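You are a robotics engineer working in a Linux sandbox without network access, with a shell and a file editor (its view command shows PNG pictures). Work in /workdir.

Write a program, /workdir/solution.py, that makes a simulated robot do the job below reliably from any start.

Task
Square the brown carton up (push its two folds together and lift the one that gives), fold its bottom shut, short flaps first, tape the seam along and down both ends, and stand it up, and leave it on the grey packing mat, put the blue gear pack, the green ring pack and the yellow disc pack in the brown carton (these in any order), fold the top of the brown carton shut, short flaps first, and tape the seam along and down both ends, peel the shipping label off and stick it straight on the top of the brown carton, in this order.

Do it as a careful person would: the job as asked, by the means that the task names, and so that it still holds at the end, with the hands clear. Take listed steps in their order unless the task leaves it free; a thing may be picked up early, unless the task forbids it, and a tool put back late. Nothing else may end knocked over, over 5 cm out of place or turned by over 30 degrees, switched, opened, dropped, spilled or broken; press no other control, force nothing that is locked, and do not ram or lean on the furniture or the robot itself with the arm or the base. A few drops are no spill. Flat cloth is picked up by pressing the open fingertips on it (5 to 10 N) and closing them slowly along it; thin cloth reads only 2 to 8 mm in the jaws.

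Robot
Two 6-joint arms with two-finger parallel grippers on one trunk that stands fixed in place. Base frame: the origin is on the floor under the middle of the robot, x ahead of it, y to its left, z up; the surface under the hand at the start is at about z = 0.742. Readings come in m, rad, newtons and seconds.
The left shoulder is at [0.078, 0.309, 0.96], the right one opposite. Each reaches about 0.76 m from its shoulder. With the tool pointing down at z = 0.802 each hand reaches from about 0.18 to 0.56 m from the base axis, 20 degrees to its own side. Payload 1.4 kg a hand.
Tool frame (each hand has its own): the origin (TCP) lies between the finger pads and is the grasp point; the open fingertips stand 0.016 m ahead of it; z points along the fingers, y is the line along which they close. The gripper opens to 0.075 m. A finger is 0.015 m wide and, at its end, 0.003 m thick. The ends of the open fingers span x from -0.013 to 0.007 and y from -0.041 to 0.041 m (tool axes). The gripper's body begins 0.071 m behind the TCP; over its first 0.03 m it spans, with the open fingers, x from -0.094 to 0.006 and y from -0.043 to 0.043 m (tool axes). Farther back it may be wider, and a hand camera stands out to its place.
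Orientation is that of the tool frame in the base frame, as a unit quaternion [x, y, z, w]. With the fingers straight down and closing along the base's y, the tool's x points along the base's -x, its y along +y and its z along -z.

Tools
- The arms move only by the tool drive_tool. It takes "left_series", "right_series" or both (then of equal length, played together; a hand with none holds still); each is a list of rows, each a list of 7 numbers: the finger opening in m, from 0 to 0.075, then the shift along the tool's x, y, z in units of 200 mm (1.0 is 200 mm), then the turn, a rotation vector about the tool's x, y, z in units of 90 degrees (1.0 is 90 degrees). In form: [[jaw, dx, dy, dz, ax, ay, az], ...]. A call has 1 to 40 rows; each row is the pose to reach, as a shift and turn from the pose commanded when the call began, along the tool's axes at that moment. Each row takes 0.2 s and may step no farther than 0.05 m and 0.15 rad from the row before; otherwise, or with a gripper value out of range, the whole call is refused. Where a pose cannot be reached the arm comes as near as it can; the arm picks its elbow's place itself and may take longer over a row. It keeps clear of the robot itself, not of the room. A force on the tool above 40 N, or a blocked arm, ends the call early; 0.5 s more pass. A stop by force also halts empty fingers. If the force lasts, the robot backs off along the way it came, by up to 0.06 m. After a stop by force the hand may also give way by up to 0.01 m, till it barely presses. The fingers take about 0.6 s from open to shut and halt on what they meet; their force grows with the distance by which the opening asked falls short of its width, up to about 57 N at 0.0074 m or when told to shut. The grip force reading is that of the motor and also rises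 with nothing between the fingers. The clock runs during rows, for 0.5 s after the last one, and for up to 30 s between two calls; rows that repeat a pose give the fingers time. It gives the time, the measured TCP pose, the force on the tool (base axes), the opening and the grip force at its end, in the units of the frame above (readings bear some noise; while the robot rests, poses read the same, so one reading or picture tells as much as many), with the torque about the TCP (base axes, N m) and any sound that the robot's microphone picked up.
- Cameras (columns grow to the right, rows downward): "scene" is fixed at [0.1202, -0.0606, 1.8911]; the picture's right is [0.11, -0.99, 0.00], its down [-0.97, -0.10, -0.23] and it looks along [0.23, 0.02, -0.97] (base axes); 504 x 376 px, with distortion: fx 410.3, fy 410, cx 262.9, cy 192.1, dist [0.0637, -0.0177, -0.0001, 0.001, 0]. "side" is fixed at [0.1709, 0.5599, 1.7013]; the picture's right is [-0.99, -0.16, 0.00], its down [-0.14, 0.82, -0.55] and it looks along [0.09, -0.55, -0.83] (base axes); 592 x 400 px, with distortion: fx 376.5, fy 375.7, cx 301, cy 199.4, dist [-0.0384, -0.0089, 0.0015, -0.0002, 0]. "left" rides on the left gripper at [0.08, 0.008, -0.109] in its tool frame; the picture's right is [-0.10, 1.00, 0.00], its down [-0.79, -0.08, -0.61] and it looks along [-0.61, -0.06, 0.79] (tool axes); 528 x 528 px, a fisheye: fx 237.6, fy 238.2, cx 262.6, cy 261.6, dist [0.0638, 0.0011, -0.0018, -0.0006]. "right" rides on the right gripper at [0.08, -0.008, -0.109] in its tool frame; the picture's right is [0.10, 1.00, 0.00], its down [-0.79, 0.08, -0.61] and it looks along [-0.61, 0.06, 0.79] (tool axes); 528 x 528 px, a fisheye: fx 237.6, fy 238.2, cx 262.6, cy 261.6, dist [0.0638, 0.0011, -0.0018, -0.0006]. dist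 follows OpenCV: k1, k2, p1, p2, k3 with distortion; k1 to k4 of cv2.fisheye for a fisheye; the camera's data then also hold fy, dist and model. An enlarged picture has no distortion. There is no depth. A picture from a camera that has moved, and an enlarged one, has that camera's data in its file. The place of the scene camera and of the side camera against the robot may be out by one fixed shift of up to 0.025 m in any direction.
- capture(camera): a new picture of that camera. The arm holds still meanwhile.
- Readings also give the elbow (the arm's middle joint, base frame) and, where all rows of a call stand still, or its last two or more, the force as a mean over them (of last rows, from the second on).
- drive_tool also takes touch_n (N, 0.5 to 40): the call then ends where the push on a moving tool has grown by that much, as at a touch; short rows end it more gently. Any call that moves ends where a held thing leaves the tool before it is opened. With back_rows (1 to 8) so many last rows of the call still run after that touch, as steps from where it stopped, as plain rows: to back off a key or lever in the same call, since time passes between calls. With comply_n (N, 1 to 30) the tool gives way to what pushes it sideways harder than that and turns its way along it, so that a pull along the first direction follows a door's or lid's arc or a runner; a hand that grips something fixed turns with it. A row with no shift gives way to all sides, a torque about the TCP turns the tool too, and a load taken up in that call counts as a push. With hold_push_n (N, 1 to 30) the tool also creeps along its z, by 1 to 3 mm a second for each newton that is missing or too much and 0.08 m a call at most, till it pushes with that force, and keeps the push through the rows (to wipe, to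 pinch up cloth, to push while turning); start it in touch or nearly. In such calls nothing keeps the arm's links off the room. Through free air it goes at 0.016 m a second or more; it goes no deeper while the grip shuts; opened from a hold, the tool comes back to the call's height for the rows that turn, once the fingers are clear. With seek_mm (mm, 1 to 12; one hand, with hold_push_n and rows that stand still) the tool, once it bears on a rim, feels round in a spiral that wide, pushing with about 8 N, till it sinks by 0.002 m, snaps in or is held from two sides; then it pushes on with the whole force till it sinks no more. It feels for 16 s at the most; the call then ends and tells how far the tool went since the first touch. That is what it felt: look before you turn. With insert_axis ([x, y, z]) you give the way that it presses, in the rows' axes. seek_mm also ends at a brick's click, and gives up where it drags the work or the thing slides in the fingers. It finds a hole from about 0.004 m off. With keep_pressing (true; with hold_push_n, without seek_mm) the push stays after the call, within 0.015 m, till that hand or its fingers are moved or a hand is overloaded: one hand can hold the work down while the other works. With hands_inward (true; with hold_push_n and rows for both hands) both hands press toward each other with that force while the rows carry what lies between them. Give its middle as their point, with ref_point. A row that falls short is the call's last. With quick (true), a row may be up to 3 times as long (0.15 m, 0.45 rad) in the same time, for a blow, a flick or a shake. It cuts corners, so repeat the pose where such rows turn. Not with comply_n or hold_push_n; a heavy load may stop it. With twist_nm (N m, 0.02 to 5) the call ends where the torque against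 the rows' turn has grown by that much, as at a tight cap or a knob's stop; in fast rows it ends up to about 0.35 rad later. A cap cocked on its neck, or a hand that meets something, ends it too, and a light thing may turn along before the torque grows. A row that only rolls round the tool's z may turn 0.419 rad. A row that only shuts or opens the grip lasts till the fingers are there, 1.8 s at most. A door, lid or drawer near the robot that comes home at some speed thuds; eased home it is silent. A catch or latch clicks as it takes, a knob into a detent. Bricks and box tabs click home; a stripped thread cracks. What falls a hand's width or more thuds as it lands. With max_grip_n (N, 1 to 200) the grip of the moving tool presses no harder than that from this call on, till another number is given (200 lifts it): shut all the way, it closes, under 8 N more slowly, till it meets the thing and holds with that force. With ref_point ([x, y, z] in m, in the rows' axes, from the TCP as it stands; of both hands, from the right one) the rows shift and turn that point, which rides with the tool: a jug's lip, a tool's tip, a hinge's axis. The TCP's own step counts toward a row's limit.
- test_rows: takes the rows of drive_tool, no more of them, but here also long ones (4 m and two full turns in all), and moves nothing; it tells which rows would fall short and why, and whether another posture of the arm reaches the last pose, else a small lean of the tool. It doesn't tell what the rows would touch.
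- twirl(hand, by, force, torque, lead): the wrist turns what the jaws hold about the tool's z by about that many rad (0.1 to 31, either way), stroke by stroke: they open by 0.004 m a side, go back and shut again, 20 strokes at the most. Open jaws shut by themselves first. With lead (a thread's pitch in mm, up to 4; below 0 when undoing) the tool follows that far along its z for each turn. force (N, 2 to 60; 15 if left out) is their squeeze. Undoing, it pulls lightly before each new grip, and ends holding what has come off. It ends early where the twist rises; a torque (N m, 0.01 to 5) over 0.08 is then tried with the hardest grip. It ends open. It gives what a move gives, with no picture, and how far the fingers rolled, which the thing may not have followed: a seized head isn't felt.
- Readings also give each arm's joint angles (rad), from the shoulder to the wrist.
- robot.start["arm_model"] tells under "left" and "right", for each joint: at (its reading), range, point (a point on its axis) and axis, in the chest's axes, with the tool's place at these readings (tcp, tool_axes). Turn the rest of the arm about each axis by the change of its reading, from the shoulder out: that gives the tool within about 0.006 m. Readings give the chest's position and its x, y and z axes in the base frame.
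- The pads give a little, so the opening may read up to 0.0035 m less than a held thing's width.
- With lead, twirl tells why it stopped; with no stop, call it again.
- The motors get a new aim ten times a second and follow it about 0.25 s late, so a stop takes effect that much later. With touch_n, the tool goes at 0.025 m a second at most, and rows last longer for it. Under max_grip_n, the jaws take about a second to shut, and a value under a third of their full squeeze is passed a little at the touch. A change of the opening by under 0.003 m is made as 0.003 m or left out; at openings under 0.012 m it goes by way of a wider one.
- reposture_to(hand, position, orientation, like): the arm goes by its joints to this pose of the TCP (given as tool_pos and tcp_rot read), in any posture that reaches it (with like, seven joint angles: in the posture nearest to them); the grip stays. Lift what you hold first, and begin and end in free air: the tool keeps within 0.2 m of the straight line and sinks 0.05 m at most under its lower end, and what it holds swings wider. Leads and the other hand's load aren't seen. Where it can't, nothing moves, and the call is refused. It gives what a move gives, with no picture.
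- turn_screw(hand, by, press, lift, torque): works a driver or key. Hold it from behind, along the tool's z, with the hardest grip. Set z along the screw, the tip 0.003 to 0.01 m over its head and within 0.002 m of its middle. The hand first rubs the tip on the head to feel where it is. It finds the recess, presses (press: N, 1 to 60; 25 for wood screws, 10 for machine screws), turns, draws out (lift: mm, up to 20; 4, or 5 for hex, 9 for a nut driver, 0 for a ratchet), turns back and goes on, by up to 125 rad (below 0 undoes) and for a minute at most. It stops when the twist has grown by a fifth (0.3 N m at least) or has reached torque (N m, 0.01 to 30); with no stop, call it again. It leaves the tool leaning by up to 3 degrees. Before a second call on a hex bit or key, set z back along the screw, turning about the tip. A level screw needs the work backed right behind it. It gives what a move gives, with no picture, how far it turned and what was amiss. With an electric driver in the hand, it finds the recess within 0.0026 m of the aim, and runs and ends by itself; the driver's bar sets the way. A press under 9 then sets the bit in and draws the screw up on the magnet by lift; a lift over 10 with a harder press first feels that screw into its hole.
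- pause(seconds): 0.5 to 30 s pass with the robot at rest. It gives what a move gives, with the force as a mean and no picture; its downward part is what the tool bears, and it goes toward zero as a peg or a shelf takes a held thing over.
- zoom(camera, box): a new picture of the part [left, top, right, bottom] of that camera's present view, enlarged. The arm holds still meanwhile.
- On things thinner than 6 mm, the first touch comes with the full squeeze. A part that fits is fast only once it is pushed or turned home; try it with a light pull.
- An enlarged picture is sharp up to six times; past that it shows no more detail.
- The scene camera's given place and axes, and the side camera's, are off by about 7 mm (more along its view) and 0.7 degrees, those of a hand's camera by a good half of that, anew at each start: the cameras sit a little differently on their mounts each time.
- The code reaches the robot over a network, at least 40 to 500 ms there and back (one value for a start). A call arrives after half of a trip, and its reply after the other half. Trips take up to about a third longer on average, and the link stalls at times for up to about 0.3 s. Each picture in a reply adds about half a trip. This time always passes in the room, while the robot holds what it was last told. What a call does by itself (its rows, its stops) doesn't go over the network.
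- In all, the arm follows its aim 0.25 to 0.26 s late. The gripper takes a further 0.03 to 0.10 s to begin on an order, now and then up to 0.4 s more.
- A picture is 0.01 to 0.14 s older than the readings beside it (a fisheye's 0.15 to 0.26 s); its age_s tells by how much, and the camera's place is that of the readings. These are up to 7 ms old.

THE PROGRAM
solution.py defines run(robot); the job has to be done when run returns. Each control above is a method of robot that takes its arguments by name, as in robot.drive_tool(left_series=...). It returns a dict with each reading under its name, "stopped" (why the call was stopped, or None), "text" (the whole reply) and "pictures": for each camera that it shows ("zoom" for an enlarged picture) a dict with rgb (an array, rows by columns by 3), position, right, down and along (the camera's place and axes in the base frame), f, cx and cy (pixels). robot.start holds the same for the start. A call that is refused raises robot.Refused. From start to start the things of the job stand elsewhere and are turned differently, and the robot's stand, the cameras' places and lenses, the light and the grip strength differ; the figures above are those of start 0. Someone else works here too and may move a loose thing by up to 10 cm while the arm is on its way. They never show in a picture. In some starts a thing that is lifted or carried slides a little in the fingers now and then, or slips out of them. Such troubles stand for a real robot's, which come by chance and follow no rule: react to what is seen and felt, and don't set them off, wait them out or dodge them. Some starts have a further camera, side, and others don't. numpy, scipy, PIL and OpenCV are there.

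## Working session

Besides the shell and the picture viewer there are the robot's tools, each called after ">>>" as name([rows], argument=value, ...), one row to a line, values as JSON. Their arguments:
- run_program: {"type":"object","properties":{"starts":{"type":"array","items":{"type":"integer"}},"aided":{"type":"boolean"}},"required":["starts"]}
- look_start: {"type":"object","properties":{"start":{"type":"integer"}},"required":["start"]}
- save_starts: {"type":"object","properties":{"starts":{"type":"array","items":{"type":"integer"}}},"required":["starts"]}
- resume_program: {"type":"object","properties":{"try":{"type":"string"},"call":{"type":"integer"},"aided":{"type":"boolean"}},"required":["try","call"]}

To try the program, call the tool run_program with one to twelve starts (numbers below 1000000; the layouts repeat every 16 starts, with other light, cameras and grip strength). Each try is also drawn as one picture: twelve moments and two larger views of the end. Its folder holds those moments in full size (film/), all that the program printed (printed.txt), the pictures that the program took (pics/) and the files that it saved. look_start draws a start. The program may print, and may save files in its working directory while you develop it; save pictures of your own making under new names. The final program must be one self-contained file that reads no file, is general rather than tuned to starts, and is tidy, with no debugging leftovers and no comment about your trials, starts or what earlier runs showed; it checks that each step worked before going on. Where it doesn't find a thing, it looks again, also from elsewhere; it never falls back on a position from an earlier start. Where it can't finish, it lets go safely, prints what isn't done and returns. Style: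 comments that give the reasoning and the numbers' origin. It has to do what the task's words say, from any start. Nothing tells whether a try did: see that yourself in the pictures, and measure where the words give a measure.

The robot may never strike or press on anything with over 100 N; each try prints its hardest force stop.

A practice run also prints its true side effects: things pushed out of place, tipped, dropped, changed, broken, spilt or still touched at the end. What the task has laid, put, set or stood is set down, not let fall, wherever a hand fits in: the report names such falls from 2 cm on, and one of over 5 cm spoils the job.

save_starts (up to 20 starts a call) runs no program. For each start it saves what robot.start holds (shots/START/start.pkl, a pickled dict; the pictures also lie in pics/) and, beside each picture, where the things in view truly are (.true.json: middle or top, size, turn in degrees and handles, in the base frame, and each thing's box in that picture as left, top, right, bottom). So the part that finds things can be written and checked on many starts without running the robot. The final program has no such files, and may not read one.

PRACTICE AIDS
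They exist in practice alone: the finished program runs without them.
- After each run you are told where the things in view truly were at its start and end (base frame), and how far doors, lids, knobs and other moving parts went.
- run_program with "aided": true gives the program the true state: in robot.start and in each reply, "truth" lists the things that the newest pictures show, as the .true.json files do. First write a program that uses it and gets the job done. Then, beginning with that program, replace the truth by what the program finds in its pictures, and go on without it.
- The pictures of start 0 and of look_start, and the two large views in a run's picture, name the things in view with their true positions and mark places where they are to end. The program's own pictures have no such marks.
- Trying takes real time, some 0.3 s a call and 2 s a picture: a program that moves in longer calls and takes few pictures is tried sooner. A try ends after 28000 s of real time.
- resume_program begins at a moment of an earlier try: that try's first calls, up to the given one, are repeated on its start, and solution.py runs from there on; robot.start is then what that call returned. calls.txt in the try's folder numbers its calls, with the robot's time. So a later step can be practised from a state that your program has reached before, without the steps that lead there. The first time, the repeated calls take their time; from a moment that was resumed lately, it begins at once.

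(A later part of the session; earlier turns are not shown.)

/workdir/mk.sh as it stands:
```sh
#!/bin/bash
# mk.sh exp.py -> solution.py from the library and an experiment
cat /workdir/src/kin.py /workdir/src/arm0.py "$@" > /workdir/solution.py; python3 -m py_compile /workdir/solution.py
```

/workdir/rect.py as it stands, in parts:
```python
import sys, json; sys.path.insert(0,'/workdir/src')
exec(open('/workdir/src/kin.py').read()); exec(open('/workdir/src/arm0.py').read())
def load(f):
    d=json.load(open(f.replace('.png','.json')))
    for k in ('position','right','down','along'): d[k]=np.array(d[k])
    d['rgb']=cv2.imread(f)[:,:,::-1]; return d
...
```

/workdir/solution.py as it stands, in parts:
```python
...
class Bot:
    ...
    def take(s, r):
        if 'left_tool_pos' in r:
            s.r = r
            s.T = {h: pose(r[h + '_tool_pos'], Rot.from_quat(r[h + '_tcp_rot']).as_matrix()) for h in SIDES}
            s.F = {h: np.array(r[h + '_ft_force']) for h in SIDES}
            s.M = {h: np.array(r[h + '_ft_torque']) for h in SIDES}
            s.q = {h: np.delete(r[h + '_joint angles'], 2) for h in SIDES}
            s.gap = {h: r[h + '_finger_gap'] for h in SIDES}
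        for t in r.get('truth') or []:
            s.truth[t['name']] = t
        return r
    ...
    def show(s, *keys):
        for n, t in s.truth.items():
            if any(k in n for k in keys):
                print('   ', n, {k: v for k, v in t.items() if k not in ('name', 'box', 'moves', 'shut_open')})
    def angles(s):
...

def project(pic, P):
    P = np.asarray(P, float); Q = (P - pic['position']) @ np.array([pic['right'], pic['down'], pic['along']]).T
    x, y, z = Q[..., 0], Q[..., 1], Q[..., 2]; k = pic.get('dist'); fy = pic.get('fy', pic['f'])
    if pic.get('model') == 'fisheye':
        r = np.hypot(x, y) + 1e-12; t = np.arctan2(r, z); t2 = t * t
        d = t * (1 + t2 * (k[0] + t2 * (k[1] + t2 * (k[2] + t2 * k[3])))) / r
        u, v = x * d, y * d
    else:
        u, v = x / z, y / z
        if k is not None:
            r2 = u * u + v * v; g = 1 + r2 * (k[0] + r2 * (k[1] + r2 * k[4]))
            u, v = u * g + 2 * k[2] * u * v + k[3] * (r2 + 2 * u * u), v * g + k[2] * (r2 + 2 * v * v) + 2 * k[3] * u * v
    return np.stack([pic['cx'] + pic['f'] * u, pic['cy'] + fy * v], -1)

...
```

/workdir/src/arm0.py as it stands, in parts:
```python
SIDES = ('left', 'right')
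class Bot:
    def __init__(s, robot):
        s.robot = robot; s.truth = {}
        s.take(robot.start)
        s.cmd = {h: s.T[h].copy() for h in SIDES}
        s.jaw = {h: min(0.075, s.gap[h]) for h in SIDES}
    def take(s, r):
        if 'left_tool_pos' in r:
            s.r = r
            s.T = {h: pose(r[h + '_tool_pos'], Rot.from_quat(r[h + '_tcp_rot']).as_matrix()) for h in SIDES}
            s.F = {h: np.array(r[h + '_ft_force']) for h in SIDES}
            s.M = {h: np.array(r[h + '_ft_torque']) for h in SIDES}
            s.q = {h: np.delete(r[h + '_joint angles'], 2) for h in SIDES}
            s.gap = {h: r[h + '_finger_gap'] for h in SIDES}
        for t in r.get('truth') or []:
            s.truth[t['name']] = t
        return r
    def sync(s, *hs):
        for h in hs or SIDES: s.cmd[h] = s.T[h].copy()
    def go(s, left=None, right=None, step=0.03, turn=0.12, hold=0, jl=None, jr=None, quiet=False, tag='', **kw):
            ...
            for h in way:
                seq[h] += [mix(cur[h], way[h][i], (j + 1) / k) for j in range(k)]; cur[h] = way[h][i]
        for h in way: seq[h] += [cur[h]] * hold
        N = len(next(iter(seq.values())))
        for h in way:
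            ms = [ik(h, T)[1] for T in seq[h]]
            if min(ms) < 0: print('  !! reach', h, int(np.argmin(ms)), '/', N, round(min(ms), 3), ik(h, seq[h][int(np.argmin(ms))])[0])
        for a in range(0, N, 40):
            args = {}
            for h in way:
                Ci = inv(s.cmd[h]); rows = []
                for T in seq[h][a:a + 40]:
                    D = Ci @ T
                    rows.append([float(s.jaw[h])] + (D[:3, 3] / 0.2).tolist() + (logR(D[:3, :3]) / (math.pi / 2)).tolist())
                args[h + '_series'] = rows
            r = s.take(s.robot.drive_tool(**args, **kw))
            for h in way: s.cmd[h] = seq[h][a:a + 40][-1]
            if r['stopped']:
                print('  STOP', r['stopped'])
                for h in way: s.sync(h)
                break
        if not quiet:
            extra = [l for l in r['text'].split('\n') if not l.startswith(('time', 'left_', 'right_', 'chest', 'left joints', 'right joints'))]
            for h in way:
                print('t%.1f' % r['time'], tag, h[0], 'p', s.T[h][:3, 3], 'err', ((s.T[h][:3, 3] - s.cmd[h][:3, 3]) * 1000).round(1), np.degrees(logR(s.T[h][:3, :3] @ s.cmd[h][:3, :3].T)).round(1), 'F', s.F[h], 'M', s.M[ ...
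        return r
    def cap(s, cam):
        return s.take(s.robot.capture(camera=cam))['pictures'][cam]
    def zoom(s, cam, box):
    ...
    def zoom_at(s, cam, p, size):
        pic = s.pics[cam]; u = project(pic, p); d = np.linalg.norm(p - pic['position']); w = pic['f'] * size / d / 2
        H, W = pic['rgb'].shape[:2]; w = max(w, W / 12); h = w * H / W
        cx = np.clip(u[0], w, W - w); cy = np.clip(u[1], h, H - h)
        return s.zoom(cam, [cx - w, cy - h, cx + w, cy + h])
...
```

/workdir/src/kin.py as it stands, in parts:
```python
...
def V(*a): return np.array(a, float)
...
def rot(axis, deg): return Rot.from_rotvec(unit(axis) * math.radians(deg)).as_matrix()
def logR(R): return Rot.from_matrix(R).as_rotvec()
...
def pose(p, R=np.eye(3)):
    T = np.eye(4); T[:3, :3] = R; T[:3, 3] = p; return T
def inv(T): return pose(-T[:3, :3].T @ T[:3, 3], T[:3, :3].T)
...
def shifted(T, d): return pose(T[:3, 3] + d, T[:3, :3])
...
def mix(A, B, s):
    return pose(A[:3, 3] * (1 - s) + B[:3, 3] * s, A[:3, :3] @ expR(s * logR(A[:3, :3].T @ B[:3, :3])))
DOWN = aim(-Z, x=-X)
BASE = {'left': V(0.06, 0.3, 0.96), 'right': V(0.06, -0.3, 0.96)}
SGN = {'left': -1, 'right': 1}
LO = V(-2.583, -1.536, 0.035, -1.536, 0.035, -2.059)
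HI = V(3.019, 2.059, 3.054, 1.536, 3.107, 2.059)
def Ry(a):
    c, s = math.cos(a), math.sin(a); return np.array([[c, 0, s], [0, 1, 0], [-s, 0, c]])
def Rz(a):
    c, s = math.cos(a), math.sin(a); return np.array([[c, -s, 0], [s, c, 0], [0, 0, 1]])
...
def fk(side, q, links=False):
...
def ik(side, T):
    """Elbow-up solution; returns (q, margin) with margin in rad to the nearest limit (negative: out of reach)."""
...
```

```bash
cd /workdir; python3 - <<'E'
s=open('src/arm0.py').read()
s=s.replace("""        s.jaw = {h: min(0.075, s.gap[h]) for h in SIDES}
""","""        s.jaw = {h: min(0.075, s.gap[h]) for h in SIDES}
        s.log = []; s.mem = {}; s.pics = dict(robot.start.get('pictures') or {})
        if robot.start.get('time', 1) > 0:
            import glob, pickle
            for f in sorted(glob.glob('/workdir/runs/*/state.pkl'), reverse=True):
                hit = [e for e in pickle.load(open(f, 'rb')) if e['time'] == robot.start['time'] and np.allclose(e['T']['right'], s.T['right'], atol=1e-4) and np.allclose(e['T']['left'], s.T['left'], atol=1e-4)]
                if hit:
                    e = hit[-1]; s.cmd, s.jaw, s.mem = e['cmd'], e['jaw'], e['mem']; s.truth = {**e['truth'], **s.truth}; print('resumed from', f); break
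            else: print('NO STATE FOUND')
    def save(s):
        import pickle, copy
        s.log.append(copy.deepcopy(dict(time=s.r['time'], T=s.T, cmd=s.cmd, jaw=s.jaw, F=s.F, M=s.M, q=s.q, truth=s.truth, mem=s.mem, stopped=s.r['stopped'])))
        pickle.dump(s.log, open('state.pkl', 'wb'))
""")
s=s.replace("""                print('  STOP', r['stopped'])
                for h in way: s.sync(h)
                break
""","""                print('  STOP', r['stopped'][:90]); quiet_extra = True
                for h in way:
                    # the command now lies on the rows' line, as far along as the tool got
                    P = [start[h]] + seq[h][a:a + 40]; best = (9, None)
                    for A, B in zip(P, P[1:]):
                        d = B[:3, 3] - A[:3, 3]; u = np.clip((s.T[h][:3, 3] - A[:3, 3]) @ d / (d @ d + 1e-12), 0, 1); C = mix(A, B, u)
                        e = np.linalg.norm(C[:3, 3] - s.T[h][:3, 3]) + 0.02 * np.linalg.norm(logR(C[:3, :3].T @ s.T[h][:3, :3]))
                        if e < best[0]: best = (e, C)
                    s.cmd[h] = best[1]
                s.save()
                break
            s.save()
""")
s=s.replace("            args = {}\n","            args = {}; start = dict(s.cmd)\n")
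s=s.replace("'chest', 'left joints', 'right joints'","'chest', 'left joints', 'right joints', 'stopped in'")
s=s.replace("""        return s.take(s.robot.capture(camera=cam))['pictures'][cam]""","""        s.pics[cam] = s.take(s.robot.capture(camera=cam))['pictures'][cam]
        return s.pics[cam]""")
s=s.replace("""        pic = s.pics[cam]; u""","""        pic = s.pics.get(cam) or s.cap(cam); u""")
s+='''
def jac(side, q):
    T = fk(side, q); J = np.zeros((6, 6))
    for i in range(6):
        d = q.copy(); d[i] += 1e-5; U = fk(side, d)
        J[:3, i] = (U[:3, 3] - T[:3, 3]) / 1e-5; J[3:, i] = logR(U[:3, :3] @ T[:3, :3].T) / 1e-5
    return J
'''
open('src/arm0.py','w').write(s)
E
cat > exp/e3.py <<'E'

def run(robot):
    b = Bot(robot)
    RL = rot(Z,-70)@rot(Y,-35)@DOWN
    RR = rot(X,55)@DOWN
    b.go(left=[pose(V(0.385,0.0,0.9),RL), pose(V(0.385,0.01,0.79),RL)], right=[pose(V(0.385,-0.42,0.9),RR), pose(V(0.385,-0.42,0.79),RR)], jl=0, jr=0)
    b.go(left=pose(V(0.385,0.01,0.72),RL), touch_n=3, step=0.005)
    b.go(right=pose(V(0.385,-0.42,0.72),RR), touch_n=3, step=0.005)
    b.go(left=shifted(b.cmd['left'],V(0,0,-0.01)), right=shifted(b.cmd['right'],V(0,0,-0.002)))
    b.zoom_at('side', V(0.385,-0.2,0.78), 0.6)
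    b.go(right=shifted(b.cmd['right'],V(0,0.04,0)), step=0.005)
    for i in range(8):
        b.go(right=shifted(b.cmd['right'],V(0,0.012,0.001)), left=shifted(b.cmd['left'],V(0,-0.008,-0.004)), step=0.005)
        b.zoom_at('side', V(0.385,-0.2,0.78), 0.6); print(b.truth['brown carton back wall']['now'], b.truth['brown carton back wall']['pivot'])
E
./mk.sh exp/e3.py
```

```text
(no output)
```

>>> run_program(starts=[8], aided=true)

```text
start 8: the program ran to its end; ended at 24 s after 22 calls; force stops 0; side effects: none; picture: runs/008_start8/film.png
truly, at the start (base frame, m): brown carton middle [0.385, -0.125, 0.744], turned -90.0 degrees; grey packing mat top [0.385, -0.2, 0.742], turned -90.0 degrees; blue gear pack middle [0.391, 0.185, 0.754], turned 66.0 degrees; brown carton inside top [0.34, -0.125, 0.82], turned -90.0 degrees; green ring pack middle [0.282, 0.074, 0.755], turned 126.0 degrees; yellow disc pack middle [0.48, 0.23, 0.754], turned 78.0 degrees; shipping label middle [0.481, 0.11, 0.815], turned -90.0 degrees; brown carton left bottom flap middle [0.3, -0.09, 0.75], turned to 0.0 degrees (shut 90.0, open 0.0); brown carton front bottom flap middle [0.296, -0.125, 0.744], turned to 0.0 degrees (shut 90.0, open 0.0); brown carton left wall middle [0.385, -0.09, 0.75], turned to 2.0 degrees (shut 90.0, open 0.0); brown carton back bottom flap middle [0.296, -0.275, 0.753], turned to 0.0 degrees (shut 90.0, open 0.0); brown carton back wall middle [0.385, -0.275, 0.753], turned to 178.0 degrees (shut 90.0, open 0.0); brown carton left top flap middle [0.47, -0.09, 0.75], turned to 0.0 degrees (shut 90.0, open 0.0); brown carton right bottom flap middle [0.3, -0.31, 0.746], turned to -0.0 degrees (shut 90.0, open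 0.0); label feeder middle [0.541, 0.11, 0.777], turned -90.0 degrees; brown carton front top flap middle [0.474, -0.125, 0.744], turned to 0.0 degrees (shut 90.0, open 0.0)
truly, at the end (base frame, m): brown carton middle [0.385, -0.125, 0.744], turned -90.0 degrees; grey packing mat top [0.385, -0.2, 0.742], turned -90.0 degrees; blue gear pack middle [0.391, 0.185, 0.754], turned 66.0 degrees; brown carton inside top [0.34, -0.125, 0.82], turned -90.0 degrees; green ring pack middle [0.282, 0.074, 0.755], turned 126.0 degrees; yellow disc pack middle [0.48, 0.23, 0.754], turned 78.0 degrees; shipping label middle [0.481, 0.11, 0.815], turned -90.0 degrees; brown carton left wall middle [0.385, -0.09, 0.75], turned to 2.0 degrees (shut 90.0, open 0.0); brown carton back wall middle [0.385, -0.275, 0.753], turned to 178.0 degrees (shut 90.0, open 0.0); brown carton right wall middle [0.385, -0.31, 0.746], turned to 2.0 degrees (shut 90.0, open 0.0); brown carton left bottom flap middle [0.3, -0.09, 0.75], turned to 0.0 degrees (shut 90.0, open 0.0); brown carton back bottom flap middle [0.296, -0.275, 0.753], turned to 0.0 degrees (shut 90.0, open 0.0); brown carton left top flap middle [0.47, -0.09, 0.75], turned to 0.0 degrees (shut 90.0, open 0.0); brown carton back top flap middle [0.474, -0.275, 0.753], turned to 0.0 degrees (shut 90.0, open 0.0); brown carton right bottom flap middle [0.3, -0.31, 0.746], turned to -0.0 degrees (shut 90.0, open 0.0); brown carton right top flap middle [0.47, -0.31, 0.746], turned to -0.0 degrees (shut 90.0, open 0.0)
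truly, parts that move: brown carton left bottom flap turns from 90 (shut) to 0 (open) degrees: 0 at the start, 0 to 0 on the way, 0 at the end; brown carton front bottom flap turns from 90 (shut) to 0 (open) degrees: 0 at the start, 0 to 0 on the way, 0 at the end; brown carton left wall turns from 90 (shut) to 0 (open) degrees: 2 at the start, 2 to 2 on the way, 2 at the end; brown carton back bottom flap turns from 90 (shut) to 0 (open) degrees: 0 at the start, 0 to 0 on the way, 0 at the end; brown carton back wall turns from 90 (shut) to 0 (open) degrees: 178 at the start, 178 to 178 on the way, 178 at the end; brown carton left top flap turns from 90 (shut) to 0 (open) degrees: 0 at the start, 0 to 0 on the way, 0 at the end; brown carton right bottom flap turns from 90 (shut) to 0 (open) degrees: -0 at the start, -0 to -0 on the way, -0 at the end; brown carton front top flap turns from 90 (shut) to 0 (open) degrees: 0 at the start, 0 to 0 on the way, 0 at the end
t10.5  r p [ 0.3748 -0.3866  0.8468] err [-10.2  33.4 128.8] [-9.2 -0.6 -0.1] F [ 0.5 -0.2  1.2] M [ 0.01  0.11 -0.01] gap 0.0 
t12.9  r p [ 0.3658 -0.349   0.8218] err [-19.2  31.  103.8] [-8.   1.9  0.6] F [ 3.9 -1.9 -1.4] M [-0.03  0.01  0.03] gap 0.0 
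t14.1  l p [0.379  0.0163 0.8258] err [ -6.   14.3 119.8] [2.5 2.6 6.5] F [-2.   1.9  0.6] M [0.07 0.03 0.04] gap 0.0 
t14.1  r p [ 0.3668 -0.3372  0.8214] err [-18.2  30.8 102.4] [-8.   1.8  0.4] F [ 3.8 -2.1 -0.8] M [-0.03  0.04  0.05] gap 0.0 
178.0 [0.385, -0.385, 0.751]
t15.5  l p [0.3747 0.0116 0.8177] err [-10.3  17.6 115.7] [3.1 3.2 5.7] F [-2.6  3.5  0.2] M [ 0.06  0.01 -0.03] gap 0.0 
t15.5  r p [ 0.3663 -0.3258  0.8203] err [-18.7  30.2 100.3] [-8.1  1.8  0.4] F [ 3.5 -2.2 -1.7] M [-0.02  0.08  0.  ] gap 0.0 
178.0 [0.385, -0.385, 0.751]
t16.9  l p [0.3759 0.0025 0.8139] err [ -9.1  16.5 115.9] [2.6 3.  5.3] F [-3.3  2.3  0.5] M [ 0.02  0.06 -0.07] gap 0.0 
t16.9  r p [ 0.3674 -0.314   0.8201] err [-17.6  30.   99.1] [-8.2  1.7  0.4] F [ 2.9 -2.7 -1.1] M [-0.03  0.02  0.04] gap 0.0 
178.0 [0.385, -0.385, 0.751]
t18.3  l p [ 0.3752 -0.0061  0.8108] err [ -9.8  15.9 116.8] [2.5 3.2 5.1] F [-1.5  3.6  1.3] M [ 0.03  0.03 -0.03] gap 0.0 
t18.3  r p [ 0.3662 -0.3021  0.8194] err [-18.8  29.9  97.4] [-8.3  1.8  0.3] F [ 3.2 -1.9 -0.3] M [-0.01  0.07  0.04] gap 0.0 
178.0 [0.385, -0.385, 0.751]
t19.7  l p [ 0.3763 -0.0141  0.8062] err [ -8.7  15.9 116.2] [2.2 3.4 5.1] F [-2.6  2.6  0.8] M [ 0.04  0.04 -0.05] gap 0.0 
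t19.7  r p [ 0.368  -0.291   0.8174] err [-17.   29.   94.4] [-8.3  1.6  0.3] F [ 3.6 -3.6 -1.7] M [-0.02  0.11  0.05] gap 0.0 
178.0 [0.385, -0.385, 0.751]
t21.1  l p [ 0.3761 -0.0224  0.8027] err [ -8.9  15.6 116.7] [2.1 3.4 4.9] F [-1.6  3.4  0.8] M [ 0.    0.04 -0.08] gap 0.0 
t21.1  r p [ 0.3679 -0.2786  0.8172] err [-17.1  29.4  93.2] [-8.5  1.6  0.3] F [ 3.8 -2.7 -1.1] M [-0.04  0.03  0.06] gap 0.0 
178.0 [0.385, -0.385, 0.751]
t22.5  l p [ 0.3766 -0.0302  0.7983] err [ -8.4  15.8 116.3] [2.1 3.4 4.9] F [-2.   3.   1.3] M [ 0.05  0.05 -0.04] gap 0.0 
t22.5  r p [ 0.368  -0.2667  0.8171] err [-17.   29.3  92.1] [-8.6  1.6  0.3] F [ 3.2 -2.8 -1.8] M [-0.01  0.07  0.04] gap 0.0 
178.0 [0.385, -0.385, 0.751]
t23.9  l p [ 0.3781 -0.0383  0.7948] err [ -6.9  15.7 116.8] [2.  3.4 4.9] F [-2.5  3.2  1.4] M [ 0.04  0.04 -0.08] gap 0.0 
t23.9  r p [ 0.3681 -0.2544  0.816 ] err [-16.9  29.6  90. ] [-8.7  1.6  0.2] F [ 4.4 -1.6 -2.3] M [-0.02  0.05  0.06] gap 0.0 
178.0 [0.385, -0.385, 0.751]
```

```bash
cd /workdir/runs/008_start8; head -14 printed.txt | cut -c1-420
```

```text
  !! reach right 11 / 16 -0.312 [-0.6069  1.0365  0.9406  1.8481  0.8327 -0.8804]
t2.8  l p [0.3847 0.0222 0.9149] err [ -0.3  12.2 124.9] [2.3 2.5 8.3] F [0.5 0.4 1. ] M [0.07 0.07 0.05] gap 0.0 ['right hand out of reach, approached as far as the arm can: row 11 (row 11: joint 4 at its end (1 is at the shoulder); short by 0.021 m and 0.07 rad)']
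t2.8  r p [ 0.3733 -0.38    0.9037] err [-11.7  40.  113.7] [-10.6  -1.   -0.3] F [-3.1  3.2 -0.2] M [-0.09 -0.04 -0.02] gap 0.0 ['right hand out of reach, approached as far as the arm can: row 11 (row 11: joint 4 at its end (1 is at the shoulder); short by 0.021 m and 0.07 rad)']
t6.2  l p [0.385  0.0197 0.8469] err [  0.    9.7 126.9] [1.9 1.8 7.3] F [0.5 0.3 2.3] M [ 0.06 -0.03  0.07] gap 0.0 
  !! reach right 0 / 14 -0.027 [-0.6069  1.2319  1.0304  1.5629  0.8327 -0.8804]
t9.6  r p [ 0.3745 -0.3864  0.8483] err [-10.5  33.6 128.3] [-9.1 -0.5 -0. ] F [0.4 0.3 1.2] M [-0.01  0.08 -0.03] gap 0.0 
t10.5  l p [0.383  0.021  0.8355] err [ -2.   11.  125.5] [2.1 2.1 7.3] F [ 0.6 -0.1  2.2] M [0.08 0.06 0.03] gap 0.0 
t10.5  r p [ 0.3748 -0.3866  0.8468] err [-10.2  33.4 128.8] [-9.2 -0.6 -0.1] F [ 0.5 -0.2  1.2] M [ 0.01  0.11 -0.01] gap 0.0 
t12.9  r p [ 0.3658 -0.349   0.8218] err [-19.2  31.  103.8] [-8.   1.9  0.6] F [ 3.9 -1.9 -1.4] M [-0.03  0.01  0.03] gap 0.0 
t14.1  l p [0.379  0.0163 0.8258] err [ -6.   14.3 119.8] [2.5 2.6 6.5] F [-2.   1.9  0.6] M [0.07 0.03 0.04] gap 0.0 
t14.1  r p [ 0.3668 -0.3372  0.8214] err [-18.2  30.8 102.4] [-8.   1.8  0.4] F [ 3.8 -2.1 -0.8] M [-0.03  0.04  0.05] gap 0.0 
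178.0 [0.385, -0.385, 0.751]
t15.5  l p [0.3747 0.0116 0.8177] err [-10.3  17.6 115.7] [3.1 3.2 5.7] F [-2.6  3.5  0.2] M [ 0.06  0.01 -0.03] gap 0.0 
t15.5  r p [ 0.3663 -0.3258  0.8203] err [-18.7  30.2 100.3] [-8.1  1.8  0.4] F [ 3.5 -2.2 -1.7] M [-0.02  0.08  0.  ] gap 0.0 
```

```bash
cd /workdir; cat > exp/e5.py <<'E'

def run(robot):
    b = Bot(robot); rng = np.random.default_rng(1)
    q0 = {'left': V(0.1,0.3,1.4,0.9,1.57,0), 'right': V(-0.1,0.3,1.4,0.9,1.57,0)}
    for h in SIDES:
        T = fk(h, q0[h])
        r = b.take(robot.reposture_to(hand=h, position=T[:3,3].tolist(), orientation=Rot.from_matrix(T[:3,:3]).as_quat().tolist())); b.cmd[h] = T
        print(r['text'][-300:])
    b.save()
    for i in range(36):
        q = {}
        for h in SIDES:
            while True:
                q[h] = q0[h] + rng.uniform(-1,1,6)*V(0.4,0.7,0.7,0.6,0.5,0.8)
                T = fk(h,q[h])
                if 0.93<T[2,3]<1.2 and 0.25<T[0,3]<0.6 and T[1,3]*SGN[h]<-0.15 and ik(h,T)[1]>0.1: break
        way = {}
        for h in SIDES:
            a = ik(h,b.cmd[h])[0]
            way[h] = [fk(h, a+(q[h]-a)*s) for s in np.linspace(0,1,5)[1:]]
        b.go(left=way['left'], right=way['right'], quiet=True, step=0.02 if i%2 else 0.045, turn=0.07 if i%2 else 0.14)
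        if i%3==0: b.go(left=b.cmd['left'], right=b.cmd['right'], hold=4, quiet=True)
E
./mk.sh exp/e5.py
```

```text
(no output)
```

>>> run_program(starts=[7,23])

```text
start 7: the program ran to its end; ended at 162 s after 50 calls; force stops 0; side effects: none; picture: runs/009_start7/film.png
truly, at the start (base frame, m): brown carton middle [0.526, -0.276, 0.744], turned -77.0 degrees; grey packing mat top [0.585, -0.3, 0.742], turned -90.0 degrees; blue gear pack middle [0.556, 0.147, 0.754], turned 41.0 degrees; brown carton inside top [0.483, -0.286, 0.82], turned -77.0 degrees; green ring pack middle [0.411, 0.105, 0.755], turned -96.0 degrees; yellow disc pack middle [0.506, -0.044, 0.754], turned 150.0 degrees; shipping label middle [0.747, 0.015, 0.815], turned -85.0 degrees; brown carton left bottom flap middle [0.435, -0.261, 0.75], turned to 0.0 degrees (shut 90.0, open 0.0); brown carton front bottom flap middle [0.439, -0.296, 0.744], turned to 0.0 degrees (shut 90.0, open 0.0); brown carton left wall middle [0.518, -0.242, 0.75], turned to 2.0 degrees (shut 90.0, open 0.0); brown carton left top flap middle [0.601, -0.223, 0.75], turned to 0.0 degrees (shut 90.0, open 0.0); brown carton front top flap middle [0.613, -0.256, 0.744], turned to 0.0 degrees (shut 90.0, open 0.0); brown carton back bottom flap middle [0.473, -0.442, 0.753], turned to 0.0 degrees (shut 90.0, open 0.0); brown carton back wall middle [0.56, -0.422, 0.753], turned to 178.0 degrees (shut 90.0, open 0.0); brown carton back top flap middle [0.646, -0.402, 0.753], turned to 0.0 degrees (shut 90.0, open 0.0)
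truly, at the end (base frame, m): brown carton middle [0.526, -0.276, 0.744], turned -77.0 degrees; grey packing mat top [0.585, -0.3, 0.742], turned -90.0 degrees; blue gear pack middle [0.556, 0.147, 0.754], turned 41.0 degrees; brown carton inside top [0.483, -0.286, 0.82], turned -77.0 degrees; green ring pack middle [0.411, 0.105, 0.755], turned -96.0 degrees; yellow disc pack middle [0.506, -0.044, 0.754], turned 150.0 degrees; shipping label middle [0.747, 0.015, 0.815], turned -85.0 degrees; brown carton left bottom flap middle [0.435, -0.261, 0.75], turned to 0.0 degrees (shut 90.0, open 0.0); brown carton front bottom flap middle [0.439, -0.296, 0.744], turned to 0.0 degrees (shut 90.0, open 0.0); brown carton left wall middle [0.518, -0.242, 0.75], turned to 2.0 degrees (shut 90.0, open 0.0); brown carton back bottom flap middle [0.473, -0.442, 0.753], turned to 0.0 degrees (shut 90.0, open 0.0); brown carton back wall middle [0.56, -0.422, 0.753], turned to 178.0 degrees (shut 90.0, open 0.0); brown carton left top flap middle [0.601, -0.223, 0.75], turned to 0.0 degrees (shut 90.0, open 0.0); brown carton front top flap middle [0.613, -0.256, 0.744], turned to 0.0 degrees (shut 90.0, open 0.0); brown carton back top flap middle [0.646, -0.402, 0.753], turned to 0.0 degrees (shut 90.0, open 0.0); red tape gun middle [0.569, -0.641, 0.769], turned 10.0 degrees
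truly, parts that move: brown carton left bottom flap turns from 90 (shut) to 0 (open) degrees: 0 at the start, 0 to 0 on the way, 0 at the end; brown carton front bottom flap turns from 90 (shut) to 0 (open) degrees: 0 at the start, 0 to 0 on the way, 0 at the end; brown carton left wall turns from 90 (shut) to 0 (open) degrees: 2 at the start, 2 to 2 on the way, 2 at the end; brown carton left top flap turns from 90 (shut) to 0 (open) degrees: 0 at the start, 0 to 0 on the way, 0 at the end; brown carton front top flap turns from 90 (shut) to 0 (open) degrees: 0 at the start, 0 to 0 on the way, 0 at the end; brown carton back bottom flap turns from 90 (shut) to 0 (open) degrees: 0 at the start, 0 to 0 on the way, 0 at the end; brown carton back wall turns from 90 (shut) to 0 (open) degrees: 178 at the start, 178 to 178 on the way, 178 at the end; brown carton back top flap turns from 90 (shut) to 0 (open) degrees: 0 at the start, 0 to 0 on the way, 0 at the end
]
right_ft_torque: [0.02, -0.03, 0.01]
right_finger_gap: 0.075
right_gripper_force: 0.1
right_joint angles: [0.319, 0.288, 0.0, 1.597, 1.243, 1.559, 0.311]
right_elbow: [0.15, -0.27, 1.213]
chest position: [0.0001, -0.0001, 0.96]
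chest axes: [[1.0, -0.0001, 0.0], [0.0001, 1.0, 0.0], [0.0, 0.0, 1.0]]
ght_ft_torque: [0.02, 0.06, -0.04]
right_finger_gap: 0.075
right_gripper_force: 0.1
right_joint angles: [-0.108, 0.291, 0.0, 1.415, 0.93, 1.571, 0.035]
right_elbow: [0.1549, -0.3101, 1.213]
chest position: [0.0001, -0.0001, 0.96]
chest axes: [[1.0, 0.0, 0.0], [0.0, 1.0, -0.0001], [0.0, 0.0001, 1.0]]

start 23: the program ran to its end; ended at 148 s after 50 calls; force stops 0; side effects: none; picture: runs/009_start23/film.png
truly, at the start (base frame, m): brown carton middle [0.526, -0.276, 0.744], turned -77.0 degrees; grey packing mat top [0.585, -0.3, 0.742], turned -90.0 degrees; blue gear pack middle [0.556, 0.147, 0.754], turned 41.0 degrees; brown carton inside top [0.483, -0.286, 0.82], turned -77.0 degrees; green ring pack middle [0.411, 0.105, 0.755], turned -96.0 degrees; yellow disc pack middle [0.506, -0.044, 0.754], turned 150.0 degrees; shipping label middle [0.747, 0.015, 0.815], turned -85.0 degrees; brown carton left bottom flap middle [0.435, -0.261, 0.75], turned to 0.0 degrees (shut 90.0, open 0.0); brown carton front bottom flap middle [0.439, -0.296, 0.744], turned to 0.0 degrees (shut 90.0, open 0.0); brown carton left wall middle [0.518, -0.242, 0.75], turned to 2.0 degrees (shut 90.0, open 0.0); brown carton left top flap middle [0.601, -0.223, 0.75], turned to 0.0 degrees (shut 90.0, open 0.0); brown carton back bottom flap middle [0.473, -0.442, 0.753], turned to 0.0 degrees (shut 90.0, open 0.0); brown carton front top flap middle [0.613, -0.256, 0.744], turned to 0.0 degrees (shut 90.0, open 0.0); brown carton back wall middle [0.56, -0.422, 0.753], turned to 178.0 degrees (shut 90.0, open 0.0); brown carton right bottom flap middle [0.485, -0.475, 0.746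], turned to -0.0 degrees (shut 90.0, open 0.0); brown carton right wall middle [0.567, -0.457, 0.746], turned to 2.0 degrees (shut 90.0, open 0.0)
truly, at the end (base frame, m): brown carton middle [0.526, -0.276, 0.744], turned -77.0 degrees; grey packing mat top [0.585, -0.3, 0.742], turned -90.0 degrees; blue gear pack middle [0.556, 0.147, 0.754], turned 41.0 degrees; brown carton inside top [0.483, -0.286, 0.82], turned -77.0 degrees; green ring pack middle [0.411, 0.105, 0.755], turned -96.0 degrees; yellow disc pack middle [0.506, -0.044, 0.754], turned 150.0 degrees; shipping label middle [0.747, 0.015, 0.815], turned -85.0 degrees; brown carton left bottom flap middle [0.435, -0.261, 0.75], turned to 0.0 degrees (shut 90.0, open 0.0); brown carton front bottom flap middle [0.439, -0.296, 0.744], turned to 0.0 degrees (shut 90.0, open 0.0); brown carton left wall middle [0.518, -0.242, 0.75], turned to 2.0 degrees (shut 90.0, open 0.0); brown carton back bottom flap middle [0.473, -0.442, 0.753], turned to 0.0 degrees (shut 90.0, open 0.0); brown carton back wall middle [0.56, -0.422, 0.753], turned to 178.0 degrees (shut 90.0, open 0.0); brown carton left top flap middle [0.601, -0.223, 0.75], turned to 0.0 degrees (shut 90.0, open 0.0); brown carton front top flap middle [0.613, -0.256, 0.744], turned to 0.0 degrees (shut 90.0, open 0.0); brown carton right bottom flap middle [0.485, -0.475, 0.746], turned to -0.0 degrees (shut 90.0, open 0.0); brown carton right wall middle [0.567, -0.457, 0.746], turned to 2.0 degrees (shut 90.0, open 0.0)
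truly, parts that move: brown carton left bottom flap turns from 90 (shut) to 0 (open) degrees: 0 at the start, 0 to 0 on the way, 0 at the end; brown carton front bottom flap turns from 90 (shut) to 0 (open) degrees: 0 at the start, 0 to 0 on the way, 0 at the end; brown carton left wall turns from 90 (shut) to 0 (open) degrees: 2 at the start, 2 to 2 on the way, 2 at the end; brown carton left top flap turns from 90 (shut) to 0 (open) degrees: 0 at the start, 0 to 0 on the way, 0 at the end; brown carton back bottom flap turns from 90 (shut) to 0 (open) degrees: 0 at the start, 0 to 0 on the way, 0 at the end; brown carton front top flap turns from 90 (shut) to 0 (open) degrees: 0 at the start, 0 to 0 on the way, 0 at the end; brown carton back wall turns from 90 (shut) to 0 (open) degrees: 178 at the start, 178 to 178 on the way, 178 at the end; brown carton right bottom flap turns from 90 (shut) to 0 (open) degrees: -0 at the start, -0 to -0 on the way, -0 at the end
orque: [-0.07, 0.03, 0.01]
right_finger_gap: 0.075
right_gripper_force: 0.0
right_joint angles: [0.246, 0.342, 0.0, 1.524, 1.262, 1.56, 0.241]
right_elbow: [0.165, -0.2731, 1.2089]
chest position: [-0.0001, 0.0001, 0.9601]
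chest axes: [[1.0, -0.0001, 0.0], [0.0001, 1.0, -0.0001], [0.0, 0.0001, 1.0]]
2]
right_ft_torque: [0.04, 0.04, -0.02]
right_finger_gap: 0.075
right_gripper_force: 0.0
right_joint angles: [-0.11, 0.326, 0.0, 1.41, 0.941, 1.566, 0.031]
right_elbow: [0.1639, -0.3109, 1.2101]
chest position: [-0.0001, 0.0001, 0.9601]
chest axes: [[1.0, 0.0, 0.0], [0.0, 1.0, 0.0], [0.0, 0.0, 1.0]]
```

```bash
cd /workdir; cat > /tmp/an.py <<'E'
exec(open('/workdir/rect.py').read())
import pickle
import matplotlib
E
python3 -c "import matplotlib" ; python3 - <<'E'
exec(open('/workdir/rect.py').read())
import pickle
for run in ['009_start7','009_start23']:
  L=pickle.load(open(f'/workdir/runs/{run}/state.pkl','rb'))
  for h in SIDES:
    E=[];D=[];TA=[];Q=[];prev=None
    for e in L:
        qc=ik(h,e['cmd'][h])[0]; q=e['q'][h]
        tau=jac(h,q).T@np.r_[e['F'][h],e['M'][h]]
        if prev is not None and abs(qc-prev).max()>1e-4:
            E.append(q-qc);D.append(qc-prev);TA.append(tau);Q.append(q)
        prev=qc
    E,D,TA,Q=map(np.array,(E,D,TA,Q))
    print(run,h)
    for j in range(6):
        m=abs(D[:,j])>0.08
        A=np.c_[np.ones(m.sum()),-np.sign(D[m,j])]; c=np.linalg.lstsq(A,E[m,j],rcond=None)[0]
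        k=np.polyfit(E[:,j],TA[:,j],1)
        print('  j',j,'bias %.4f band %.4f resid %.4f'%(c[0],c[1],(E[m,j]-A@c).std()),' tau=%.1f*e%+.2f res %.2f'%(k[0],k[1],(TA[:,j]-np.polyval(k,E[:,j])).std()))
L=pickle.load(open(f'/workdir/runs/009_start7/state.pkl','rb'))
for e in L[:8]: print(e['time'],(e['q']['right']-ik('right',e['cmd']['right'])[0]), e['F']['right'])
E
```

```text
009_start7 left
  j 0 bias 0.0011 band 0.0077 resid 0.0022  tau=17.4*e+0.05 res 0.22
  j 1 bias -0.0005 band 0.0214 resid 0.0056  tau=-10.3*e+0.06 res 0.52
  j 2 bias 0.0051 band 0.0216 resid 0.0042  tau=51.7*e-0.12 res 0.45
  j 3 bias 0.0017 band 0.0296 resid 0.0058  tau=-4.0*e-0.06 res 0.85
  j 4 bias -0.0001 band 0.0236 resid 0.0054  tau=0.4*e-0.02 res 0.12
  j 5 bias 0.0008 band 0.0231 resid 0.0051  tau=1.1*e+0.01 res 0.09
009_start7 right
  j 0 bias -0.0003 band 0.0068 resid 0.0023  tau=25.8*e-0.04 res 0.26
  j 1 bias 0.0010 band 0.0217 resid 0.0063  tau=-15.4*e+0.20 res 0.36
  j 2 bias 0.0019 band 0.0178 resid 0.0057  tau=60.8*e+0.04 res 0.43
  j 3 bias 0.0028 band 0.0280 resid 0.0069  tau=-8.2*e+0.18 res 0.88
  j 4 bias -0.0002 band 0.0213 resid 0.0060  tau=1.2*e+0.02 res 0.13
  j 5 bias -0.0002 band 0.0204 resid 0.0058  tau=3.2*e-0.01 res 0.08
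009_start23 left
  j 0 bias 0.0012 band 0.0087 resid 0.0026  tau=13.3*e-0.03 res 0.25
  j 1 bias 0.0011 band 0.0208 resid 0.0066  tau=-13.0*e+0.06 res 0.55
  j 2 bias 0.0053 band 0.0203 resid 0.0068  tau=54.0*e-0.16 res 0.56
  j 3 bias 0.0001 band 0.0299 resid 0.0078  tau=-2.7*e-0.06 res 0.88
  j 4 bias -0.0008 band 0.0248 resid 0.0051  tau=1.3*e+0.01 res 0.13
  j 5 bias 0.0031 band 0.0232 resid 0.0068  tau=1.4*e+0.00 res 0.09
009_start23 right
  j 0 bias -0.0016 band 0.0057 resid 0.0042  tau=28.3*e-0.02 res 0.32
  j 1 bias 0.0011 band 0.0216 resid 0.0071  tau=-14.1*e+0.18 res 0.36
  j 2 bias 0.0018 band 0.0165 resid 0.0088  tau=54.6*e+0.10 res 0.53
  j 3 bias 0.0032 band 0.0275 resid 0.0080  tau=-8.1*e+0.23 res 0.80
  j 4 bias 0.0001 band 0.0208 resid 0.0050  tau=-0.4*e+0.02 res 0.13
  j 5 bias 0.0000 band 0.0200 resid 0.0065  tau=2.8*e-0.02 res 0.08
2.7 [-0.008 -0.009  0.015  0.03   0.001  0.035] [-1.5 -0.3 -1. ]
5.2 [ 0.0062 -0.0298  0.0325  0.0198  0.025   0.014 ] [-5.1  2.1 -1.6]
7.2 [ 0.0042 -0.0288  0.0295  0.0148  0.016   0.012 ] [-4.8  1.  -0.2]
11.5 [-0.0109  0.0128 -0.0209 -0.024  -0.025  -0.0257] [ 1.5 -1.9  3.6]
13.8 [-0.0054 -0.0131 -0.0078  0.0276  0.0161  0.0212] [0.4 1.  1.6]
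18.5 [-0.0068 -0.0188  0.0177  0.0336 -0.0175 -0.0105] [-3.2 -1.4 -1.4]
20.6 [-0.0068 -0.0188  0.0177  0.0266 -0.0155 -0.0105] [-3.5 -0.6 -2.1]
23.8 [ 0.0033 -0.0234  0.0224 -0.0344  0.0091  0.035 ] [-3.8  1.2 -2.1]Traceback (most recent call last):
  File "<string>", line 1, in <module>
    import matplotlib
ModuleNotFoundError: No module named 'matplotlib'
```

```bash
cd /workdir
python3 - <<'E'
s=open('src/arm0.py').read()
i=s.index('def project(pic, P):')
open('src/cam0.py','w').write('\n'+s[i:s.index('def jac(')])
E
cat > src/arm0.py <<'E'

SIDES = ('left', 'right')
KP = V(80, 80, 80, 10, 10, 10)
BAND = V(0.006, 0.019, 0.017, 0.024, 0.019, 0.018)
def jac(side, q):
    T, (p1, p2, p3, p4) = fk(side, q, True); s = SGN[side]
    y = Rz(s * q[0]) @ Y
    ax = [s * Z, y, y, y, -s * Rz(s * q[0]) @ Ry(q[1] + q[2] + q[3] - math.pi) @ X, s * T[:3, 2]]
    ps = [BASE[side], p1, p2, p3, p4, p4]
    return np.array([np.r_[np.cross(a, T[:3, 3] - p), a] for a, p in zip(ax, ps)]).T
TIP = V(0, 0, 0.016)
class Bot:
    def __init__(s, robot):
        s.robot = robot; s.truth = {}
        s.take(robot.start)
        s.log = []; s.pics = dict(robot.start.get('pictures') or {})
        s.S = None
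        if robot.start.get('time', 1) > 0:
            import glob, pickle
            for f in sorted(glob.glob('/workdir/runs/*/state.pkl'), reverse=True):
                hit = [e for e in pickle.load(open(f, 'rb')) if e['time'] == robot.start['time'] and np.allclose(e['T']['right'], s.T['right'], atol=1e-4) and np.allclose(e['T']['left'], s.T['left'], atol=1e-4)]
                if hit:
                    e = hit[-1]; s.S = e['S']; s.truth = {**e['truth'], **s.truth}; print('resumed from', f); break
            else: raise Exception('NO STATE FOUND')
        else:
            s.S = dict(des=dict(s.T), cmd=dict(s.T), jaw={h: 0.075 for h in SIDES}, fr={h: np.zeros(6) for h in SIDES}, push={h: np.zeros(3) for h in SIDES},
                       at={h: TIP for h in SIDES}, mass={h: (0, TIP) for h in SIDES}, mem={})
        s.__dict__.update(s.S)
        if robot.start['time'] == 0:
            for h in SIDES:
                T = s.T[h]
                s.take(robot.reposture_to(hand=h, position=T[:3, 3].tolist(), orientation=Rot.from_matrix(T[:3, :3]).as_quat().tolist()))
            s.save()
    def save(s):
        import pickle, copy
        s.log.append(copy.deepcopy(dict(time=s.r['time'], T=s.T, S=s.S, F=s.F, M=s.M, q=s.q, truth=s.truth, stopped=s.r['stopped'])))
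        pickle.dump(s.log, open('state.pkl', 'wb'))
    def take(s, r):
        if 'left_tool_pos' in r:
            s.r = r
            s.T = {h: pose(r[h + '_tool_pos'], Rot.from_quat(r[h + '_tcp_rot']).as_matrix()) for h in SIDES}
            s.F = {h: np.array(r[h + '_ft_force']) for h in SIDES}
            s.M = {h: np.array(r[h + '_ft_torque']) for h in SIDES}
            s.q = {h: np.delete(r[h + '_joint angles'], 2) for h in SIDES}
            s.gap = {h: r[h + '_finger_gap'] for h in SIDES}
        for t in r.get('truth') or []:
            s.truth[t['name']] = t
        return r
    def command(s, h, T, F, last):
        q, m = ik(h, T)
        q = np.clip(q, LO + 0.01, HI - 0.01); q[2] = max(q[2], 0.3)
        s.fr[h] = np.clip(s.fr[h] + (q - last) / 0.002, -1, 1)
        mass, cog = s.mass[h]; W = Z * 9.81 * mass
        w = np.r_[F + W, np.cross(T[:3, :3] @ s.at[h], F) + np.cross(T[:3, :3] @ cog, W)]
        qc = np.clip(q + BAND * s.fr[h] + jac(h, q).T @ w / KP, LO + 0.005, HI - 0.005); qc[2] = max(qc[2], 0.27)
        return q, fk(h, qc), m
    def go(s, left=None, right=None, step=0.025, turn=0.1, hold=0, jl=None, jr=None, fl=None, fr_=None, quiet=False, tag='', n=1, **kw):
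        way = {h: (w if isinstance(w, list) else [w]) for h, w in (('left', left), ('right', right)) if w is not None}
        m = max([len(w) for w in way.values()] or [1]); force = {}
        for h, j, f in (('left', jl, fl), ('right', jr, fr_)):
            if j is not None: s.jaw[h] = j
            if (j is not None or f is not None) and h not in way: way[h] = [s.des[h]] * m
            force[h] = [s.push[h]] * m if f is None else f if isinstance(f, list) else [s.push[h] + (f - s.push[h]) * (i + 1) / m for i in range(m)]
        seq = {h: [] for h in way}; last = {h: ik(h, s.des[h])[0] for h in way}; worst = {h: 9 for h in way}
        for i in range(m):
            k = n
            for h in way:
                A, B = s.des[h], way[h][i]
                k = max(k, math.ceil(np.linalg.norm(B[:3, 3] - A[:3, 3]) / step - 1e-6), math.ceil(np.linalg.norm(logR(A[:3, :3].T @ B[:3, :3])) / turn - 1e-6))
            for h in way:
                for j in range(k):
                    u = (j + 1) / k
                    last[h], C, mg = s.command(h, mix(s.des[h], way[h][i], u), s.push[h] * (1 - u) + force[h][i] * u, last[h]); seq[h].append(C); worst[h] = min(worst[h], mg)
                s.des[h] = way[h][i]; s.push[h] = np.array(force[h][i], float)
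        for h in way:
            if worst[h] < 0: print('  !! reach', h, round(worst[h], 3), ik(h, s.des[h])[0])
        rows = {h: [] for h in way}; cur = dict(s.cmd)
        for i in range(len(next(iter(seq.values())))):
            k = max(max(math.ceil(np.linalg.norm(seq[h][i][:3, 3] - cur[h][:3, 3]) / 0.048), math.ceil(np.linalg.norm(logR(cur[h][:3, :3].T @ seq[h][i][:3, :3])) / 0.145), 1) for h in way)
            for h in way:
                rows[h] += [mix(cur[h], seq[h][i], (j + 1) / k) for j in range(k)]; cur[h] = seq[h][i]
        for h in way: rows[h] += [cur[h]] * hold
        N = len(next(iter(rows.values())))
        for a in range(0, N, 40):
            args = {}
            for h in way:
                Ci = inv(s.cmd[h]); D = [Ci @ T for T in rows[h][a:a + 40]]
                args[h + '_series'] = [[float(s.jaw[h])] + (d[:3, 3] / 0.2).tolist() + (logR(d[:3, :3]) / (math.pi / 2)).tolist() for d in D]
            r = s.take(s.robot.drive_tool(**args, **kw))
            for h in way: s.cmd[h] = rows[h][a:a + 40][-1]
            extra = [l[:170] for l in r['text'].split('\n') if not l.startswith(('time', 'left_', 'right_', 'chest', 'left joints', 'right joints'))]
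            if extra: print('   >>', extra)
            if r['stopped'] or 'out of reach' in r['text']:
                for h in way: s.cmd[h] = s.des[h] = s.T[h].copy(); s.push[h] = np.zeros(3)
                s.save(); break
            s.save()
        if not quiet:
            for h in way: s.tell(h, tag)
        return r
    def felt(s, h):
        """force that the tool exerts at s.at, by the joints' lag beyond their friction"""
        q = s.q[h]; J = jac(h, q); T = s.T[h]; mass, cog = s.mass[h]; W = Z * 9.81 * mass
        tau = KP * (ik(h, s.cmd[h])[0] - q - BAND * s.fr[h]) - J.T @ np.r_[W, np.cross(T[:3, :3] @ cog, W)]
        Jp = J[:3] + np.cross(J[3:].T, T[:3, :3] @ s.at[h]).T; w = 1 / (KP * BAND)
        return np.linalg.lstsq(Jp.T * w[:, None], tau * w, rcond=None)[0]
    def tell(s, h, tag=''):
        f = lambda v, k=1: '[' + ' '.join('%.*f' % (k, x) for x in v) + ']'
        print('t%.1f' % s.r['time'], tag, h[0], f(s.T[h][:3, 3], 3), 'e', f((s.T[h][:3, 3] - s.des[h][:3, 3]) * 1000, 0), f(np.degrees(logR(s.T[h][:3, :3] @ s.des[h][:3, :3].T)), 0), 'push', f(s.felt(h), 0), 'F', f(s.F[h], 0), 'g%.1f' % (s.gap[h] * 1000))
    def cap(s, cam):
        s.pics[cam] = s.take(s.robot.capture(camera=cam))['pictures'][cam]
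        return s.pics[cam]
    def zoom(s, cam, box):
        return s.take(s.robot.zoom(camera=cam, box=[int(b) for b in box]))['pictures']['zoom']
    def zoom_at(s, cam, p, size):
        pic = s.pics.get(cam) or s.cap(cam); u = project(pic, p); d = np.linalg.norm(p - pic['position']); w = pic['f'] * size / d / 2
        H, W = pic['rgb'].shape[:2]; w = min(max(w, W / 12), W / 2 - 1); h = w * H / W
        cx = np.clip(u[0], w, W - w); cy = np.clip(u[1], h, H - h)
        return s.zoom(cam, [cx - w, cy - h, cx + w, cy + h])
    def show(s, *keys):
        for n, t in s.truth.items():
            if any(k in n for k in keys):
                print('   ', n, {k: v for k, v in t.items() if k not in ('name', 'box', 'moves', 'shut_open', 'size')})
    def angles(s):
        print('    ang', ' '.join('%s=%.0f' % (''.join(w[0] for w in n.split()[2:4]), t['now']) for n, t in sorted(s.truth.items(), key=lambda a: a[0].split()[3:4]) if 'now' in t))
def tip_at(p, R): return pose(np.asarray(p) - R @ TIP, R)
E
cat > mk.sh <<'E'
#!/bin/bash
cat /workdir/src/kin.py /workdir/src/arm0.py /workdir/src/cam0.py "$@" > /workdir/solution.py; python3 -m py_compile /workdir/solution.py; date
E
sed -i "s#exec(open('/workdir/src/arm0.py').read())#exec(open('/workdir/src/arm0.py').read()); exec(open('/workdir/src/cam0.py').read())#" rect.py
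python3 - <<'E'
exec(open('/workdir/rect.py').read())
q=V(.2,.5,1.2,.7,1.2,.5)
for side in SIDES:
    T = fk(side, q); J = np.zeros((6, 6))
    for i in range(6):
        d = q.copy(); d[i] += 1e-6; U = fk(side, d)
        J[:3, i] = (U[:3, 3] - T[:3, 3]) / 1e-6; J[3:, i] = logR(U[:3, :3] @ T[:3, :3].T) / 1e-6
    print(abs(J-jac(side,q)).max())
for a in (30,40,50,55):
  for p in (0,10,20,30):
    print(a,p,[round(ik('right',tip_at(V(0.385,y,0.742),rot(X,a)@rot(Y,-p)@DOWN))[1],2) for y in (-0.42,-0.35,-0.3)])
E
cat > exp/e3.py <<'E'

def run(robot):
    b = Bot(robot)
    RL = rot(Z,-70)@rot(Y,-35)@DOWN
    RR = rot(X,55)@rot(Y,-15)@DOWN
    b.go(left=[tip_at(V(0.385,0.0,0.9),RL), tip_at(V(0.385,0.0,0.76),RL)], right=[tip_at(V(0.385,-0.40,0.9),mix(pose(X,DOWN),pose(X,RR),0.5)[:3,:3]), tip_at(V(0.385,-0.40,0.76),RR)], jl=0, jr=0)
    b.go(left=tip_at(V(0.385,0.0,0.73),RL), right=tip_at(V(0.385,-0.40,0.735),RR), step=0.005)
    b.zoom_at('side', V(0.385,-0.2,0.78), 0.6)
    b.go(right=tip_at(V(0.385,-0.365,0.742),RR), step=0.005)
    for i in range(7):
        F=4*(i+2)
        b.go(fr_=V(0,F,0.5), fl=V(0,-F,-0.7*F), n=4)
        b.zoom_at('side', V(0.385,-0.2,0.78), 0.6); print(b.truth['brown carton back wall']['now'], b.truth['brown carton back wall']['pivot'])
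E
./mk.sh exp/e3.py
```

```text
2.460848541607774e-07
2.460848541607774e-07
30 0 [np.float64(0.52), np.float64(0.7), np.float64(0.82)]
30 10 [np.float64(0.76), np.float64(0.97), np.float64(0.99)]
30 20 [np.float64(0.92), np.float64(0.93), np.float64(0.83)]
30 30 [np.float64(0.83), np.float64(0.74), np.float64(0.62)]
40 0 [np.float64(0.33), np.float64(0.57), np.float64(0.72)]
40 10 [np.float64(0.58), np.float64(0.83), np.float64(0.82)]
40 20 [np.float64(0.78), np.float64(0.77), np.float64(0.78)]
40 30 [np.float64(0.69), np.float64(0.71), np.float64(0.68)]
50 0 [np.float64(0.1), np.float64(0.38), np.float64(0.58)]
50 10 [np.float64(0.35), np.float64(0.66), np.float64(0.67)]
50 20 [np.float64(0.62), np.float64(0.62), np.float64(0.61)]
50 30 [np.float64(0.56), np.float64(0.56), np.float64(0.58)]
55 0 [np.float64(-0.04), np.float64(0.28), np.float64(0.48)]
55 10 [np.float64(0.22), np.float64(0.55), np.float64(0.6)]
55 20 [np.float64(0.49), np.float64(0.56), np.float64(0.54)]
55 30 [np.float64(0.51), np.float64(0.48), np.float64(0.5)]
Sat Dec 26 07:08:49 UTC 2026
```

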